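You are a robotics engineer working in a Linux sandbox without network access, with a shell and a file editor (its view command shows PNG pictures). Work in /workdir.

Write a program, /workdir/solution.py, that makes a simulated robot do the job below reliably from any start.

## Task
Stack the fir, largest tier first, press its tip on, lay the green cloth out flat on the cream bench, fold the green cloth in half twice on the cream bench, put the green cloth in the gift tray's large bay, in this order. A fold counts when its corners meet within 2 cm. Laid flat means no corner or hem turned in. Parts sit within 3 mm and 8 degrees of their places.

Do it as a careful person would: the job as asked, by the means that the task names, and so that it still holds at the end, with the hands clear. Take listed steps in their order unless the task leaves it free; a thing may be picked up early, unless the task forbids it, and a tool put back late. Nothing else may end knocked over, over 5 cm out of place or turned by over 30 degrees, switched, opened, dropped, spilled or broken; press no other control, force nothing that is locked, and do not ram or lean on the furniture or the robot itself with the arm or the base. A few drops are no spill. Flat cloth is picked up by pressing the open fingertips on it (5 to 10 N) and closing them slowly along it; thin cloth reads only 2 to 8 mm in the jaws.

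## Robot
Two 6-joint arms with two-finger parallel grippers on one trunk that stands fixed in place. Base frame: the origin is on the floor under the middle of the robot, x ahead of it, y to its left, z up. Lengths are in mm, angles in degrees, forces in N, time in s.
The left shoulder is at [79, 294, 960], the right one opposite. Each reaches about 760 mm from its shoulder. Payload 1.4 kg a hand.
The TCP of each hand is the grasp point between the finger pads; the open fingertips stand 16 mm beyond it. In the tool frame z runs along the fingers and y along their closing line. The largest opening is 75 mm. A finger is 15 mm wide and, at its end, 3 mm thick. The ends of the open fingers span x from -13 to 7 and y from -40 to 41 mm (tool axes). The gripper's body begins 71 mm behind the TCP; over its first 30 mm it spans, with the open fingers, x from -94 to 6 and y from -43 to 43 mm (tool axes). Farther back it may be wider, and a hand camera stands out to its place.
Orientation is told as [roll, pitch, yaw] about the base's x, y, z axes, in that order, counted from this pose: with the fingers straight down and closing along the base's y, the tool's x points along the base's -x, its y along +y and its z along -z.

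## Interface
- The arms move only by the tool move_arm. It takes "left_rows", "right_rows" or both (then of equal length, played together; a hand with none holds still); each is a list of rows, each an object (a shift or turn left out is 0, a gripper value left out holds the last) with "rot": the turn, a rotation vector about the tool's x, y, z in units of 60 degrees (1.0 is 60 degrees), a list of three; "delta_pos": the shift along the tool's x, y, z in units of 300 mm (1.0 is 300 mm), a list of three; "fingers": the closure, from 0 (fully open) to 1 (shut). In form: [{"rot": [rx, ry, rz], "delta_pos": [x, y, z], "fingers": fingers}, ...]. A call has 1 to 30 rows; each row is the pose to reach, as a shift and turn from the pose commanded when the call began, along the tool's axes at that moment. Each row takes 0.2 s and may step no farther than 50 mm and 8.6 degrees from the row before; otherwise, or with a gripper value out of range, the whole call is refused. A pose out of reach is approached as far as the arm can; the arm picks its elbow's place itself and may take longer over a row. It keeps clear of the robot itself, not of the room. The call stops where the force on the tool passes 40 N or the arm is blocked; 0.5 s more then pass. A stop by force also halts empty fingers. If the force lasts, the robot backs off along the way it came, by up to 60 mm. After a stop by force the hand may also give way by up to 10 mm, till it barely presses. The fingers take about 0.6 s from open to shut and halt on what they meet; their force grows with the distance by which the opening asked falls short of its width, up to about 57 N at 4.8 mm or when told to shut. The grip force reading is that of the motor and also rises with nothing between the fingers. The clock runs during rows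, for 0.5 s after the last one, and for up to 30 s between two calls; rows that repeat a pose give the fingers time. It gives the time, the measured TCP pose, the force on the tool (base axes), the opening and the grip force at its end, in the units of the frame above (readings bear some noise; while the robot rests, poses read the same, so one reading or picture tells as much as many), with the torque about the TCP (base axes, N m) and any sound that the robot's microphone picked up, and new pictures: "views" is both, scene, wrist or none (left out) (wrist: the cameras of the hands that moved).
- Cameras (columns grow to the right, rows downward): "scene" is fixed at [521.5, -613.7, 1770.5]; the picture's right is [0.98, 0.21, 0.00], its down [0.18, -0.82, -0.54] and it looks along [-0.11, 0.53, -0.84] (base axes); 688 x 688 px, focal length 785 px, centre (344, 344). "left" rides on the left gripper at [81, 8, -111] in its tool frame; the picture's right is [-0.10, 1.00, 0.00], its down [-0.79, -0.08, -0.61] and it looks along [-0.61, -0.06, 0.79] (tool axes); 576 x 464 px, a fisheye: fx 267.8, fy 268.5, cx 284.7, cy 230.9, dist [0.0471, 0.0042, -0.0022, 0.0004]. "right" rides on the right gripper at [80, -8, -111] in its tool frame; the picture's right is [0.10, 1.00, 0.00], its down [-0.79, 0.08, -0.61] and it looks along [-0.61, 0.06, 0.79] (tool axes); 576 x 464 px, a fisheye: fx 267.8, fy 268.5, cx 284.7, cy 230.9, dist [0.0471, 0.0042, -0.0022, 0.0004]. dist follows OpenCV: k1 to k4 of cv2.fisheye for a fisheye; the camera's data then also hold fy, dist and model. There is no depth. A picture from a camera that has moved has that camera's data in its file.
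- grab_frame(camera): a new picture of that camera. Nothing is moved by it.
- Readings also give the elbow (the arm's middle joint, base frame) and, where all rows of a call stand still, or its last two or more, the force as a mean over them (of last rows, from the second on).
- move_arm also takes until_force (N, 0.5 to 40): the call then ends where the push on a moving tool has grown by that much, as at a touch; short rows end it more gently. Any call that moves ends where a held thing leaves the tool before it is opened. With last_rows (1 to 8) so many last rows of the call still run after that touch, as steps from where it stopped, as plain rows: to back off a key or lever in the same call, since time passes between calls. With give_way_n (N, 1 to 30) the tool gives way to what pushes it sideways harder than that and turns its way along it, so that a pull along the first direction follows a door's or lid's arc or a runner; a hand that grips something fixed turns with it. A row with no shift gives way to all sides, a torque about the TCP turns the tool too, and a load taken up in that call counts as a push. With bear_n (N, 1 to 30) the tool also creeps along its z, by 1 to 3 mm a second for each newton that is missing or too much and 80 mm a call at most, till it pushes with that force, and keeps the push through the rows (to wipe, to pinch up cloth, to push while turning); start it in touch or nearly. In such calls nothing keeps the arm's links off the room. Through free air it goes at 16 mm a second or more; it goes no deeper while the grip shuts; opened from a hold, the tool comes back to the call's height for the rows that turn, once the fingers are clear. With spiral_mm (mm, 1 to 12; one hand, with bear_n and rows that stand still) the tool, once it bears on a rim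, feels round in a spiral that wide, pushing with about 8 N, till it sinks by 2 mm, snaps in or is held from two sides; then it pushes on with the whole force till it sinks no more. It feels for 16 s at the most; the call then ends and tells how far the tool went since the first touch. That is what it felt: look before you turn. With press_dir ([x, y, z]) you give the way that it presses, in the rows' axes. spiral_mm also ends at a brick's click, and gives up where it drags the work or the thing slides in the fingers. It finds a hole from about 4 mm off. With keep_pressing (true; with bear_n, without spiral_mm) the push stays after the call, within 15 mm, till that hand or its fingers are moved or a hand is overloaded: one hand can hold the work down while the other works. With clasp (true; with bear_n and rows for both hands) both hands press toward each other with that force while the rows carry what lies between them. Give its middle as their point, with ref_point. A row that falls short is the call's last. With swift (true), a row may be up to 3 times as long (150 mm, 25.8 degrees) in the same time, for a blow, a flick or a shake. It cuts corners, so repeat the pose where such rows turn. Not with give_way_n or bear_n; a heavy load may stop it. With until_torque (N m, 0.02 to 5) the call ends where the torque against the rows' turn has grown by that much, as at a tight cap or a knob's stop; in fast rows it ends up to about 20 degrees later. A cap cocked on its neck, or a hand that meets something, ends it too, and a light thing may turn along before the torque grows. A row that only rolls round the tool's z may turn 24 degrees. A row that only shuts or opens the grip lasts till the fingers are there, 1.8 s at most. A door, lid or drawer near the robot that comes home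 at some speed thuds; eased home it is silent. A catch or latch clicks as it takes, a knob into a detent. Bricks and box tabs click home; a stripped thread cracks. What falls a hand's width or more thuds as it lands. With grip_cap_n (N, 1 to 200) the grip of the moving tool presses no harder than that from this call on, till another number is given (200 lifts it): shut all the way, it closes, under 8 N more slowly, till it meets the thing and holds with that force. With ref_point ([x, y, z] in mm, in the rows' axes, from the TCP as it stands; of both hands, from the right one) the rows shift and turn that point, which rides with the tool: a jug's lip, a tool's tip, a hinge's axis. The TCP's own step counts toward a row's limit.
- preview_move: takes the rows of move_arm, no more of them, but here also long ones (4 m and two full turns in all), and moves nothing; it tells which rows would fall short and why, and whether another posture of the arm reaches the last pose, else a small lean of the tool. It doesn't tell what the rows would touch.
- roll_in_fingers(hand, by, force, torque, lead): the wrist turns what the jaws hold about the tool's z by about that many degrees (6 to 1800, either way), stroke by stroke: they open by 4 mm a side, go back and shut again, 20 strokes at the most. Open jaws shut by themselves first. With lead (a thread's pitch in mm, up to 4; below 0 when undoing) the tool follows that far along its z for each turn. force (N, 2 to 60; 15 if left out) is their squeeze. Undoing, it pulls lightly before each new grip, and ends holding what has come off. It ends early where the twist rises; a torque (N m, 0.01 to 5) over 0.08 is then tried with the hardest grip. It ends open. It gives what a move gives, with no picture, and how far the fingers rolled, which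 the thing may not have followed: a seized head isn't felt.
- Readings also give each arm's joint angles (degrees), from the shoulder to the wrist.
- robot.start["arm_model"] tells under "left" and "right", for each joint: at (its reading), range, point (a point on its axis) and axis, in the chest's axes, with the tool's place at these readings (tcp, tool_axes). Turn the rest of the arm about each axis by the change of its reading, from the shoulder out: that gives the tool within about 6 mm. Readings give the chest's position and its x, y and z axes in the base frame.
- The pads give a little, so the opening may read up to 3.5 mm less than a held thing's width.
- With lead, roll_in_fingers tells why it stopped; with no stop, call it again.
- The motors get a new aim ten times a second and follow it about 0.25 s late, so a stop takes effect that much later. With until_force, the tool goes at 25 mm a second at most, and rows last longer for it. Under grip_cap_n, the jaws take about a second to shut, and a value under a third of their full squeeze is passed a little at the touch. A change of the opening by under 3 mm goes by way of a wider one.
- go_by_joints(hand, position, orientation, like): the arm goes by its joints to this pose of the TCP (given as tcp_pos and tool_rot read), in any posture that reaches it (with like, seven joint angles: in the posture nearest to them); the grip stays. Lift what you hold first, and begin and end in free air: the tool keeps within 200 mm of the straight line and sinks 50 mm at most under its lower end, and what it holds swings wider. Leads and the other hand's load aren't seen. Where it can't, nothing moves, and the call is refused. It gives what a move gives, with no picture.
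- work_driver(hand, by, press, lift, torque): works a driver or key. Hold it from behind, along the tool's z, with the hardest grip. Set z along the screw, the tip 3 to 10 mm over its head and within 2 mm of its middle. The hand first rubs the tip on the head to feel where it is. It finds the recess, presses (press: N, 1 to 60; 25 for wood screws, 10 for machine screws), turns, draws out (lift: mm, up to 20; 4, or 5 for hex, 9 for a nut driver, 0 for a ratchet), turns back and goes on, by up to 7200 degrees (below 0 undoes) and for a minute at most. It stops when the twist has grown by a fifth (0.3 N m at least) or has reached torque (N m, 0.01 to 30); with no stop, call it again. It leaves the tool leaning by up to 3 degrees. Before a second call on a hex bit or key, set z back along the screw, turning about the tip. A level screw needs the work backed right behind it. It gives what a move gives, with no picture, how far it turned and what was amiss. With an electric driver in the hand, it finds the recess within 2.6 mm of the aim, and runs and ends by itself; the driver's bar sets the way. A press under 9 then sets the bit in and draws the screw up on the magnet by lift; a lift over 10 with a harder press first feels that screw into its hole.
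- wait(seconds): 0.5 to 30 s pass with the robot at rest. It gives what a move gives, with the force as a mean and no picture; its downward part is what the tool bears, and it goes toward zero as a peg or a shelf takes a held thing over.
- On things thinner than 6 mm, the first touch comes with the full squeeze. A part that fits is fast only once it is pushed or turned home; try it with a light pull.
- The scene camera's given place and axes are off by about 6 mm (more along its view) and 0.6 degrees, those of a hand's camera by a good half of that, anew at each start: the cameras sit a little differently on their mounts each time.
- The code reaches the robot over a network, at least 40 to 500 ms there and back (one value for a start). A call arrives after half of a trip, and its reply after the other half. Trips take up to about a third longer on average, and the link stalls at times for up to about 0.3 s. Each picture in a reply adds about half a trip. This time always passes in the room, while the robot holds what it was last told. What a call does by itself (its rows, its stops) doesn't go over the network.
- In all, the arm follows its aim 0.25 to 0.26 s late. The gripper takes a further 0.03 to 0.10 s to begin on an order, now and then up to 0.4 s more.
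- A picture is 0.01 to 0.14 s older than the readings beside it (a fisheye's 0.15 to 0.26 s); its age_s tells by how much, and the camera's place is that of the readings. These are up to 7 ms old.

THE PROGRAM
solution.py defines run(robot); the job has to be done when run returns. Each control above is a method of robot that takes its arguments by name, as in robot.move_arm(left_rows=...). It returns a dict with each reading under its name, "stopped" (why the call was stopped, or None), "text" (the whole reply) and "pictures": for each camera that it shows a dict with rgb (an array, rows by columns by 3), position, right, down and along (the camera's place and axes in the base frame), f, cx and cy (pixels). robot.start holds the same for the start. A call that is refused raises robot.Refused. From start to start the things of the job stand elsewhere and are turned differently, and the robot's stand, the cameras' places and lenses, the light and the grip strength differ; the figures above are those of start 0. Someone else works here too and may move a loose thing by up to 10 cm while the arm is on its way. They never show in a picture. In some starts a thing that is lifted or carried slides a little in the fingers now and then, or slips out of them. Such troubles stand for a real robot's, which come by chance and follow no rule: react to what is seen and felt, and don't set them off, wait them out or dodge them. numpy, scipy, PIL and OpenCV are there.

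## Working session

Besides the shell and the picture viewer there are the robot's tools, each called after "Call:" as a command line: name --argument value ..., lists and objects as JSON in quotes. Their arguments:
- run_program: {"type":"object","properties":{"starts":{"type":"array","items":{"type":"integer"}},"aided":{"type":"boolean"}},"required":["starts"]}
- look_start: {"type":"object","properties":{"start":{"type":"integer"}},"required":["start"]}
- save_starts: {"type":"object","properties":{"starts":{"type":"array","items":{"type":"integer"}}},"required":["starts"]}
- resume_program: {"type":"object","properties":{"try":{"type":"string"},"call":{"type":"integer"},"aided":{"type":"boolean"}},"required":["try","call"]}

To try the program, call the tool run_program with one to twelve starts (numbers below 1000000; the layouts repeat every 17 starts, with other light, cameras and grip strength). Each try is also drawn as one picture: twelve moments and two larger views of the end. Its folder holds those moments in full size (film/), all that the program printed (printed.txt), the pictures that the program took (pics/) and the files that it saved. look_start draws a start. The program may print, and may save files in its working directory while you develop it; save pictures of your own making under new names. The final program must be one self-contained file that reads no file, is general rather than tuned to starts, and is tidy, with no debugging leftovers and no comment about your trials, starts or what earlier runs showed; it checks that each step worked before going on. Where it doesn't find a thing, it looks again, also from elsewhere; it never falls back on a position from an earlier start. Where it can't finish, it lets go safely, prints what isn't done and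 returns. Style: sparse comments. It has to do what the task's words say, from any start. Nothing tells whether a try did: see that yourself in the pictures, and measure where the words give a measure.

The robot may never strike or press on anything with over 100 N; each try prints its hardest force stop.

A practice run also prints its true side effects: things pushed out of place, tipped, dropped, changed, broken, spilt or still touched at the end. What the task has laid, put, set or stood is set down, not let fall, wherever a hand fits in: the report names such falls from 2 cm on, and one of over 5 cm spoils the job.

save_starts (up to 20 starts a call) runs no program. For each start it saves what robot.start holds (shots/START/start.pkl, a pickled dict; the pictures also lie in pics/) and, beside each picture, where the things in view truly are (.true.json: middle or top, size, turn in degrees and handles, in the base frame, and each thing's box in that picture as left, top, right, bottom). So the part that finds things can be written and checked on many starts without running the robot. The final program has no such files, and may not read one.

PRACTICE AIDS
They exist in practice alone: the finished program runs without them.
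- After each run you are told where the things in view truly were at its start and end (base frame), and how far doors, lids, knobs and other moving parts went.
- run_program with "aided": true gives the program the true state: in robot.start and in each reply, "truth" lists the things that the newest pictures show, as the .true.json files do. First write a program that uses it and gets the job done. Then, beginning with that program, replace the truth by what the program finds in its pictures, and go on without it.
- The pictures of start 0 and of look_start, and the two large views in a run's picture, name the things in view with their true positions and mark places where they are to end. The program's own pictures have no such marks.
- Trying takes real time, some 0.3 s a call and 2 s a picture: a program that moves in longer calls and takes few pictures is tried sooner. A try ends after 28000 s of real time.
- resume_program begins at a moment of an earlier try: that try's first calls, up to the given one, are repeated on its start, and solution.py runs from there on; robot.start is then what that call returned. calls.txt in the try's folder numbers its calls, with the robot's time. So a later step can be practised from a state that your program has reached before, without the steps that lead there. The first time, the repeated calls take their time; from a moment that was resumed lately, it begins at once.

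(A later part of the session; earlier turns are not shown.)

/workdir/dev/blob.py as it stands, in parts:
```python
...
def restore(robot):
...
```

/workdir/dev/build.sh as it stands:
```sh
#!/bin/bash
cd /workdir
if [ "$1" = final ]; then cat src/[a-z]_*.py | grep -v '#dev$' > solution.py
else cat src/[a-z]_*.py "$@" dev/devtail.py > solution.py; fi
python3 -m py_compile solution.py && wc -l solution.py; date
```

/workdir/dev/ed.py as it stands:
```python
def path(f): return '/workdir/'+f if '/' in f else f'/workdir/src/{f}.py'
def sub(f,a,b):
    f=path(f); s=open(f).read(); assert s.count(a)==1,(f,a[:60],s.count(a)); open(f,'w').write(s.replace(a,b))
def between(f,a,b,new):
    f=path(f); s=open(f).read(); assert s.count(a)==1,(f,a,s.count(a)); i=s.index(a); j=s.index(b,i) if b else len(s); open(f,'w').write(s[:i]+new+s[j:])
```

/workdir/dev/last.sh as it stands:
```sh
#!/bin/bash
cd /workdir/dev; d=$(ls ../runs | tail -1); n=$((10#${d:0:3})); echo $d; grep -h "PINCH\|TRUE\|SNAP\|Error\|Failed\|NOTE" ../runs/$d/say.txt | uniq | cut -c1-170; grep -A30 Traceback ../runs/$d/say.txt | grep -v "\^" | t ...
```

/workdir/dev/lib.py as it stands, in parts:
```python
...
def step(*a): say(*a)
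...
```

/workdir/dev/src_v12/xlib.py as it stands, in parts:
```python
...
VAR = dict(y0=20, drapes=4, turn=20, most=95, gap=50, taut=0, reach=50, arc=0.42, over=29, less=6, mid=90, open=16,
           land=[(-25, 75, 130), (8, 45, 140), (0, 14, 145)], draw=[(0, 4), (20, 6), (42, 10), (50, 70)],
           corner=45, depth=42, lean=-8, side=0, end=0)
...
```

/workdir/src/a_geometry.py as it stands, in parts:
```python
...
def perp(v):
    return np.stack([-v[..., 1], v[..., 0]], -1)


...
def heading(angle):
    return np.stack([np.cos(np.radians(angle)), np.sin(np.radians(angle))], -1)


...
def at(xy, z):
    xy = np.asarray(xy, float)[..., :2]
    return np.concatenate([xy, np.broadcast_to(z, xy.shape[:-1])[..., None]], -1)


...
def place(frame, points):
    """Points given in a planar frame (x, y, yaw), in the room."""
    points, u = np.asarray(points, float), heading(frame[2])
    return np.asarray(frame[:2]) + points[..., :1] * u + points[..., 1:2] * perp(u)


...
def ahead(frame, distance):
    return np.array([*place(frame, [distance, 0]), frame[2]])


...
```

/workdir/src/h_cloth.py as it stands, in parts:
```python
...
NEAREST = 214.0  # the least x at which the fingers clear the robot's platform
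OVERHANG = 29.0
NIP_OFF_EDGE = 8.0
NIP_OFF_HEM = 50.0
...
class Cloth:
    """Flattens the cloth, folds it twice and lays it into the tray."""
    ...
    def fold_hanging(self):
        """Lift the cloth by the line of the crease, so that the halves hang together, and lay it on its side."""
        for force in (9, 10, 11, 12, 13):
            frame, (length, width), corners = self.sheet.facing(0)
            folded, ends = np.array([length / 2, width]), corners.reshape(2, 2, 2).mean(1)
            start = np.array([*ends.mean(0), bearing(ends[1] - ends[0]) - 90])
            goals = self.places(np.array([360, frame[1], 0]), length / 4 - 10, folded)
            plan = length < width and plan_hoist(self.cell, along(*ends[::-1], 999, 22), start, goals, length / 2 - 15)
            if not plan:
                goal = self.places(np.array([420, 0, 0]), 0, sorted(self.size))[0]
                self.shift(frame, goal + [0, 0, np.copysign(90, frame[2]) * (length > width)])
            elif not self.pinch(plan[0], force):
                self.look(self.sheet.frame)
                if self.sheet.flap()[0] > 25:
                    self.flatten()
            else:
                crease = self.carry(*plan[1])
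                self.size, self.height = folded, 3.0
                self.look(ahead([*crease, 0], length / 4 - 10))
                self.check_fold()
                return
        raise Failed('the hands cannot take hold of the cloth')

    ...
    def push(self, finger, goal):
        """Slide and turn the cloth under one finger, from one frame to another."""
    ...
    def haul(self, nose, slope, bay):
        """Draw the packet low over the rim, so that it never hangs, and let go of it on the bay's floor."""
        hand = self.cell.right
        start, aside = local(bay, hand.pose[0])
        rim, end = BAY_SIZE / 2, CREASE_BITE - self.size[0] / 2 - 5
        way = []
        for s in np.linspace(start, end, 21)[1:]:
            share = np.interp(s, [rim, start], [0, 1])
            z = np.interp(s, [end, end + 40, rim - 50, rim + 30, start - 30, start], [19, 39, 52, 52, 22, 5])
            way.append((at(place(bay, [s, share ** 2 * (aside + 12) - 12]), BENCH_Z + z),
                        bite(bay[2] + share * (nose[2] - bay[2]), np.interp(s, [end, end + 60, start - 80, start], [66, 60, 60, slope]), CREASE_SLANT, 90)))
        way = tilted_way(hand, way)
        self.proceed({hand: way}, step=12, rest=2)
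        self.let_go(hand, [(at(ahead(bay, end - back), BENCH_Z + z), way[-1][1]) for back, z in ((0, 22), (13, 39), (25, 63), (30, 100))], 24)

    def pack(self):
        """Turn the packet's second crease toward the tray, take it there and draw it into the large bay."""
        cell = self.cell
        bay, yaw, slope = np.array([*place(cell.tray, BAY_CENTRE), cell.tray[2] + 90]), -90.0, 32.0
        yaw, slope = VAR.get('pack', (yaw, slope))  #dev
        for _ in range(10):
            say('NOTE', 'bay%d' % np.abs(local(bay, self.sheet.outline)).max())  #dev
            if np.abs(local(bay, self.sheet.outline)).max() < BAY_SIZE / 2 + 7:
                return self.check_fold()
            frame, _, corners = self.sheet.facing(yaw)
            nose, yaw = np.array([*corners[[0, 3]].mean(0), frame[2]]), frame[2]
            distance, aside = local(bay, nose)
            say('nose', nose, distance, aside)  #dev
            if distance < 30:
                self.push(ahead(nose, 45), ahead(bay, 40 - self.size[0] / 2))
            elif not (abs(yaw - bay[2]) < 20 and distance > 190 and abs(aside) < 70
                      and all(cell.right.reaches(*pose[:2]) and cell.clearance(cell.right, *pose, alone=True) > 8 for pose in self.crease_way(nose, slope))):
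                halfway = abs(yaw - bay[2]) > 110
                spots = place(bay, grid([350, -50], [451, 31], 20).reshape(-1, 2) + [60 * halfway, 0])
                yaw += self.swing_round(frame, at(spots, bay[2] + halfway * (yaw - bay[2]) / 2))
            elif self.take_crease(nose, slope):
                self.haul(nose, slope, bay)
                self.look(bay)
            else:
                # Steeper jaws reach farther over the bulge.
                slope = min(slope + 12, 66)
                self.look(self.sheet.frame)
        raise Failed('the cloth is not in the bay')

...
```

View /workdir/dev/a.jpg

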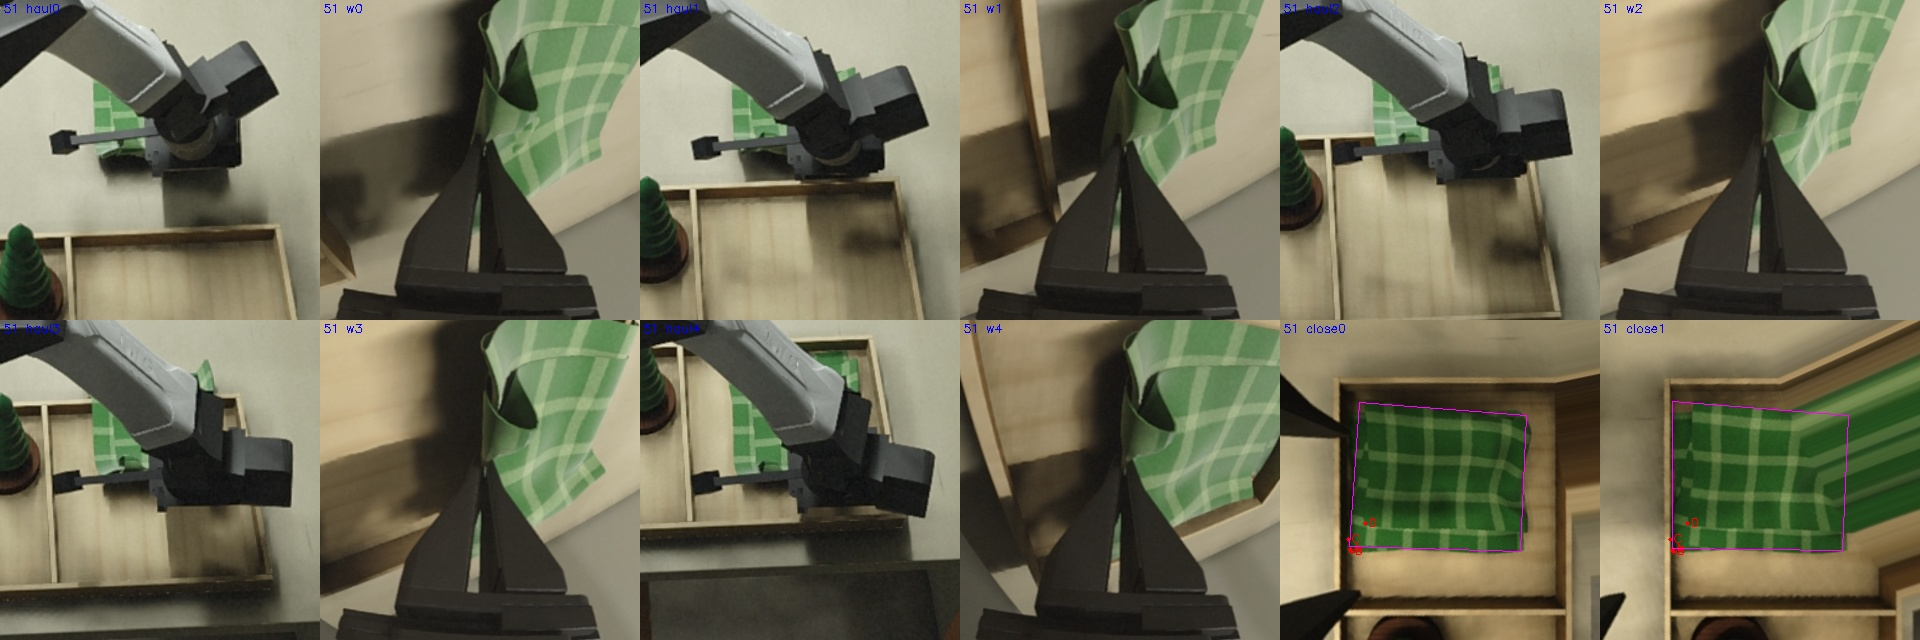

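```bash
cd /workdir/dev; cat an14.py; python3 an14.py 37 41 46 | cut -c1-150; python3 film.py 270 7 46:81 46:83 -t look,close,in,down
```

```text
# true corners before/after fold 1 in the sheet's frame
from lib import *
for run in sys.argv[1:]:
  for d in sorted(glob.glob(f'/workdir/runs/{int(run):03d}_*')):
    L=open(d+'/say.txt').read().split('\n'); stp=''; T={}; plan=''; w=''
    for l in L:
        if l.startswith('STEP'): stp=l[5:]
        if l.startswith('TRUE'): T[stp]=np.array(eval(l[5:l.index(']]')+2]))
        if l.startswith('plan'): plan=l[5:]
    if 'f' in T:
        P=T['f']; print(d[-7:], 'B-A',(P[1]-P[0]),'C-D',(P[2]-P[3]), 'BC %.0f AD %.0f'%(norm(P[1]-P[2]),norm(P[0]-P[3])), plan)
start53 B-A [5 5 0] C-D [2 6 1] BC 378 AD 377 [439.9 126.8 -3.3] [360. 126.8 0. ] [array([0. , 0. , 86.7]), array([0. , 0. , 86.7])]
start54 B-A [3 2 0] C-D [4 7 1] BC 380 AD 375 [430.4 122.3 0.4] [360. 122.3 0. ] [array([0. , 0. , 90.4]), array([0. , 0. , 90.4])]
start55 B-A [3 3 0] C-D [7 6 0] BC 378 AD 375 [400. 112.9 0.8] [360. 112.9 0. ] [array([0. , 0. , 90.8]), array([0. , 0. , 90.8])]
start57 B-A [3 0 1] C-D [3 2 0] BC 378 AD 376 [396.2 123.3 -0.3] [360. 123.3 0. ] [array([0. , 0. , 89.7]), array([0. , 0. , 89.7])]
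start59 B-A [4 1 0] C-D [7 5 0] BC 380 AD 376 [395.1 122.4 -1.3] [360. 122.4 0. ] [array([0. , 0. , 88.7]), array([0. , 0. , 88.7])]
start60 B-A [3 5 0] C-D [9 8 0] BC 376 AD 373 [404.1 125.5 0. ] [360. 125.5 0. ] [array([0., 0., 90.]), array([0., 5., 90.])]
start61 B-A [2 5 0] C-D [-1  6  1] BC 379 AD 378 [396.8 120.2 -0.8] [360. 120.2 0. ] [array([0. , 0. , 89.2]), array([0. , 0. , 89.2])]
start62 B-A [4 1 0] C-D [5 3 0] BC 378 AD 376 [383.1 146. -6.9] [360. 146. 0.] [array([0. , 0. , 83.1]), array([0. , 0. , 83.1])]
start63 B-A [3 3 0] C-D [5 8 1] BC 380 AD 375 [398.6 120.2 0.7] [360. 120.2 0. ] [array([0. , 0. , 90.7]), array([0. , 0. , 90.7])]
start64 B-A [4 4 0] C-D [2 7 1] BC 379 AD 376 [397.1 120.2 0.7] [360. 120.2 0. ] [array([0. , 0. , 90.7]), array([0. , 0. , 90.7])]
start65 B-A [3 3 0] C-D [8 7 0] BC 379 AD 375 [397.4 122.1 0.3] [360. 122.1 0. ] [array([0. , 0. , 90.3]), array([0. , 0. , 90.3])]
start58 B-A [2 5 0] C-D [5 8 1] BC 381 AD 378 [427.5 121.5 -0.5] [360. 121.5 0. ] [array([0. , 0. , 89.5]), array([0. , 5. , 89.5])]
start66 B-A [0 4 1] C-D [4 5 1] BC 381 AD 380 [417.1 123. 0.9] [360. 123. 0.] [array([0. , 0. , 90.9]), array([0. , 0. , 90.9])]
start67 B-A [1 2 0] C-D [6 5 0] BC 379 AD 376 [400. 121. -0.] [360. 121. 0.] [array([0., 0., 90.]), array([0., 0., 90.])]
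start68 B-A [5 6 0] C-D [ 3 12  0] BC 377 AD 371 [399.6 169.5 -0.3] [360. 169.5 0. ] [array([0. , 0. , 89.7]), array([0. , 0. , 89.7])]
start69 B-A [2 1 0] C-D [5 5 0] BC 380 AD 376 [400.9 120.5 -1. ] [360. 120.5 0. ] [array([0., 0., 89.]), array([0., 0., 89.])]
start71 B-A [0 5 1] C-D [0 8 1] BC 381 AD 378 [418.8 124.9 -2.2] [360. 124.9 0. ] [array([0. , 0. , 87.8]), array([0. , 0. , 87.8])]
start72 B-A [4 2 0] C-D [0 4 1] BC 379 AD 377 [396.9 119.5 1. ] [360. 119.5 0. ] [array([0., 0., 91.]), array([0., 0., 91.])]
start74 B-A [4 2 0] C-D [ 7 -1  0] BC 374 AD 377 [398.9 122.4 -0.1] [360. 122.4 0. ] [array([0. , 0. , 89.9]), array([0. , 0. , 89.9])]
start76 B-A [6 2 0] C-D [4 5 1] BC 378 AD 375 [395.7 126. -0.5] [360. 126. 0.] [array([0. , 0. , 89.5]), array([0. , 0. , 89.5])]
start77 B-A [4 4 0] C-D [11  9  0] BC 379 AD 374 [398.5 119.5 -0.2] [360. 119.5 0. ] [array([0. , 0. , 89.8]), array([0. , 0. , 89.8])]
start78 B-A [1 2 0] C-D [6 5 1] BC 380 AD 377 [397.9 131. -0.7] [360. 131. 0.] [array([0. , 0. , 89.3]), array([0. , 0. , 89.3])]
start79 B-A [3 1 0] C-D [11  3  0] BC 380 AD 378 [396.7 120.7 -0.6] [360. 120.7 0. ] [array([0. , 0. , 89.4]), array([0. , 0. , 89.4])]
start80 B-A [3 4 0] C-D [1 7 1] BC 378 AD 375 [405.4 118.1 -0.7] [360. 118.1 0. ] [array([0. , 0. , 89.3]), array([0. , 0. , 89.3])]
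start81 B-A [5 1 0] C-D [7 7 1] BC 379 AD 373 [399.9 115.2 0.4] [360. 115.2 0. ] [array([0. , 0. , 90.4]), array([0. , 0. , 90.4])]
start82 B-A [2 2 0] C-D [9 3 0] BC 380 AD 379 [404.3 127.2 0.7] [360. 127.2 0. ] [array([0. , 0. , 90.7]), array([0. , 0. , 90.7])]
start83 B-A [-3 -9 -1] C-D [-1 -3 -1] BC 375 AD 381 [439.9 128.2 0.2] [360. 128.2 0. ] [array([0. , 0. , 90.2]), array([0. , 0. , 90.2])]
start84 B-A [2 2 0] C-D [4 3 1] BC 379 AD 378 [400.3 122.8 -0.8] [360. 122.8 0. ] [array([0. , 0. , 89.2]), array([0. , 0. , 89.2])]
start86 B-A [2 2 0] C-D [4 3 0] BC 379 AD 378 [397. 117.3 -0.1] [360. 117.3 0. ] [array([0. , 0. , 89.9]), array([0. , 0. , 89.9])]
start87 B-A [3 1 0] C-D [6 6 7] BC 379 AD 374 [428.1 124.4 -1.3] [360. 124.4 0. ] [array([0. , 0. , 88.7]), array([0. , 0. , 88.7])]
start88 B-A [1 3 0] C-D [-1  7  0] BC 380 AD 376 [427.3 116.1 0.2] [360. 116.1 0. ] [array([0. , 0. , 90.2]), array([0. , 0. , 90.2])]
start89 B-A [2 2 0] C-D [2 3 1] BC 380 AD 379 [400.9 120. 0.5] [360. 120. 0.] [array([0. , 0. , 90.5]), array([0. , 0. , 90.5])]
```

View /workdir/dev/a.jpg

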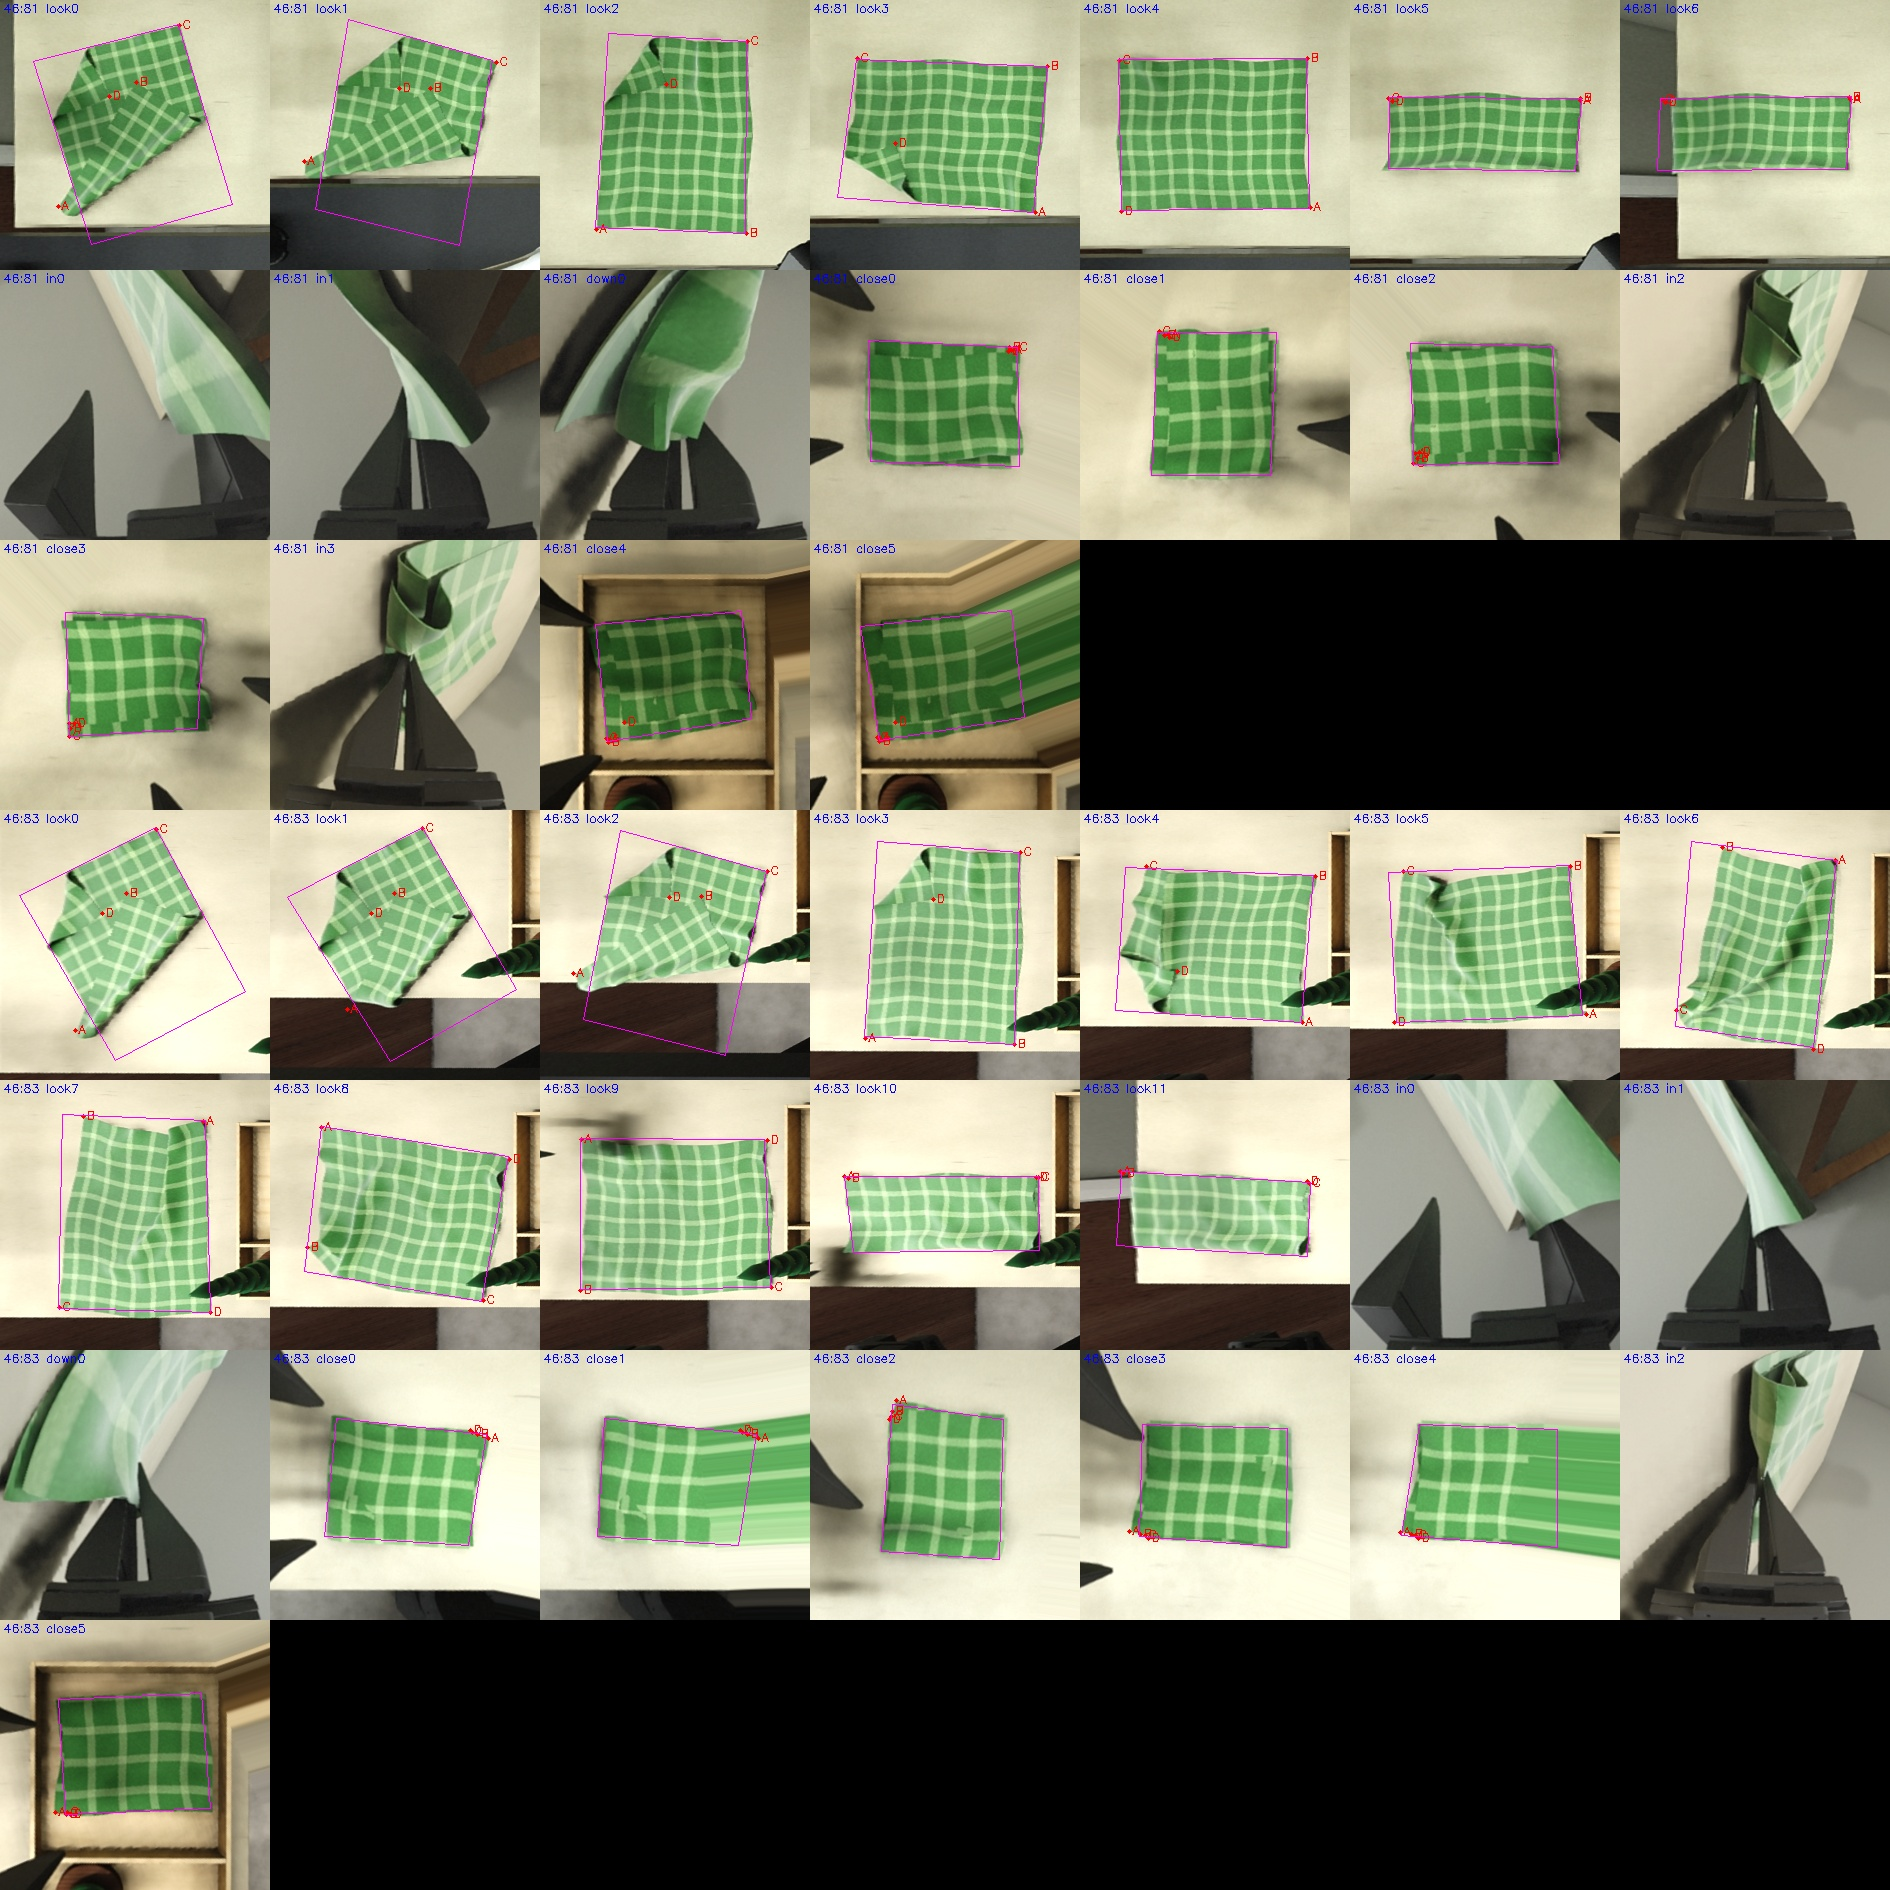

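```bash
cd /workdir; cp dev/x13.py dev/x17.py; cat > dev/x13.py <<'E'
_take = Cloth.take_crease
def take(self, nose, slope):
    return _take(self, at(place(nose, [0, -22]), nose[2]), slope)
_haul = Cloth.haul
def haul(self, nose, slope, bay):
    return _haul(self, nose, slope, at(place(bay, [0, -10]), bay[2]))
def experiment(robot):
    cell, cloth, L = restore(robot); step('p')
    VAR.update(pack=(90., 32))
    Cloth.take_crease = take; Cloth.haul = haul
    cloth.pack()
E
dev/build.sh dev/xlib.py dev/blob.py dev/x13.py
```

```text
2375 solution.py
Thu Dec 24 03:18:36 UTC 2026
```

Call:
resume_program --try "046_start81" --call 238 --aided true

```text
start 81: the program ran to its end; ended at 583 s after 19 calls; force stops 0; side effects: none; picture: runs/052_start81/film.png
truly, at the start (base frame, mm): largest fir tier middle [333.0, -121.0, 748.0], turned -88.0 degrees; large fir tier middle [541.0, -78.0, 748.0], turned 85.0 degrees; middle fir tier middle [263.0, -8.0, 748.0], turned -1.0 degrees; small fir tier middle [352.0, -41.0, 748.0], turned 48.0 degrees; smallest fir tier middle [480.0, 8.0, 748.0], turned 116.0 degrees; fir tip middle [393.0, -120.0, 755.0], turned 9.0 degrees; green cloth middle [378.0, 235.0, 742.0], its own corners [[210.0, 365.0, 741.0], [454.0, 210.0, 742.0], [566.0, 125.0, 741.0], [426.0, 264.0, 741.0]], 65% lying open; cream bench top [457.0, 5.0, 740.0], turned -90.0 degrees; gift tray's large bay top [432.0, -290.0, 745.0], turned -90.0 degrees; fir tree foot middle [267.0, -240.0, 809.0], turned -90.0 degrees; gift tray middle [382.0, -290.0, 755.0], turned -90.0 degrees
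truly, at the end (base frame, mm): largest fir tier middle [268.0, -241.0, 787.0], turned -147.0 degrees; large fir tier middle [268.0, -241.0, 804.0], turned 15.0 degrees; middle fir tier middle [268.0, -241.0, 821.0], turned -45.0 degrees; small fir tier middle [268.0, -241.0, 838.0], turned 11.0 degrees; smallest fir tier middle [267.0, -241.0, 855.0], turned 33.0 degrees; fir tip middle [267.0, -241.0, 879.0], turned -6.0 degrees; green cloth middle [432.0, -291.0, 749.0], its own corners [[357.0, -203.0, 746.0], [352.0, -204.0, 746.0], [353.0, -202.0, 747.0], [373.0, -215.0, 749.0]], 26% lying open; cream bench top [457.0, 5.0, 740.0], turned -90.0 degrees; gift tray's large bay top [432.0, -290.0, 745.0], turned -90.0 degrees; fir tree foot middle [267.0, -241.0, 809.0], turned -90.0 degrees; gift tray middle [382.0, -290.0, 755.0], turned -90.0 degrees
```

```bash
cd /workdir; dev/last.sh 300 6
```

```text
052_start81
NOTE bay447
TRUE [[350, 134, 741], [344, 131, 741], [337, 136, 741], [351, 129, 745]] 0.28 768.0
NOTE bay446
PINCH [2.9]
TRUE [[364, -218, 746], [359, -219, 746], [360, -217, 747], [380, -230, 749]] 0.26 776.0
NOTE peer
TRUE [[364, -218, 746], [359, -219, 746], [360, -217, 747], [380, -230, 749]] 0.26 776.0
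NOTE bay99
NOTE chk-4-3,4
```

View /workdir/dev/a.jpg

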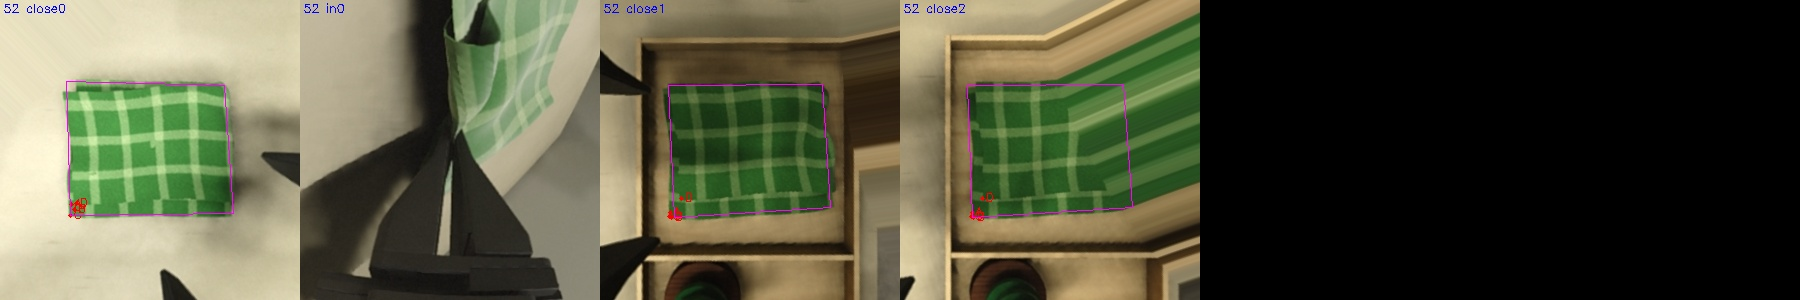

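```bash
cd /workdir/dev; python3 - <<'E'
from ed import *
sub('h_cloth',"""            nose, yaw = np.array([*corners[[0, 3]].mean(0), frame[2]]), frame[2]
""","""            # Toward the first crease the bulge's inner loop lies close to its outer one.
            nose, yaw = at(corners[[0, 3]].mean(0) - min(slope - 12, 32) * perp(heading(frame[2])), frame[2]), frame[2]
""")
sub('h_cloth',"abs(aside) < 70","abs(aside + 20) < 70")
sub('h_cloth',"share ** 2 * (aside + 12) - 12","share ** 2 * (aside + 24) - 24")
sub('h_cloth',"self.push(ahead(nose, 45), ahead(bay, 40 - self.size[0] / 2))","self.push(ahead(nose, 45), at(place(bay, [40 - self.size[0] / 2, -24]), bay[2]))")
sub('h_cloth',"corners.reshape(2, 2, 2).mean(1)\n","corners.reshape(2, 2, 2).mean(1) + CREASE_LEAD * heading(frame[2])\n")
sub('h_cloth',"OVERHANG = 29.0\n","CREASE_LEAD = 2.5  # the half that comes to lie on top gains twice this much\nOVERHANG = 29.0\n")
E
rm -rf src_v13; cp -r ../src src_v13; cp xlib.py src_v13/; ./build.sh dev/xlib.py
```

```text
2355 solution.py
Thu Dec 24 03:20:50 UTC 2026
```

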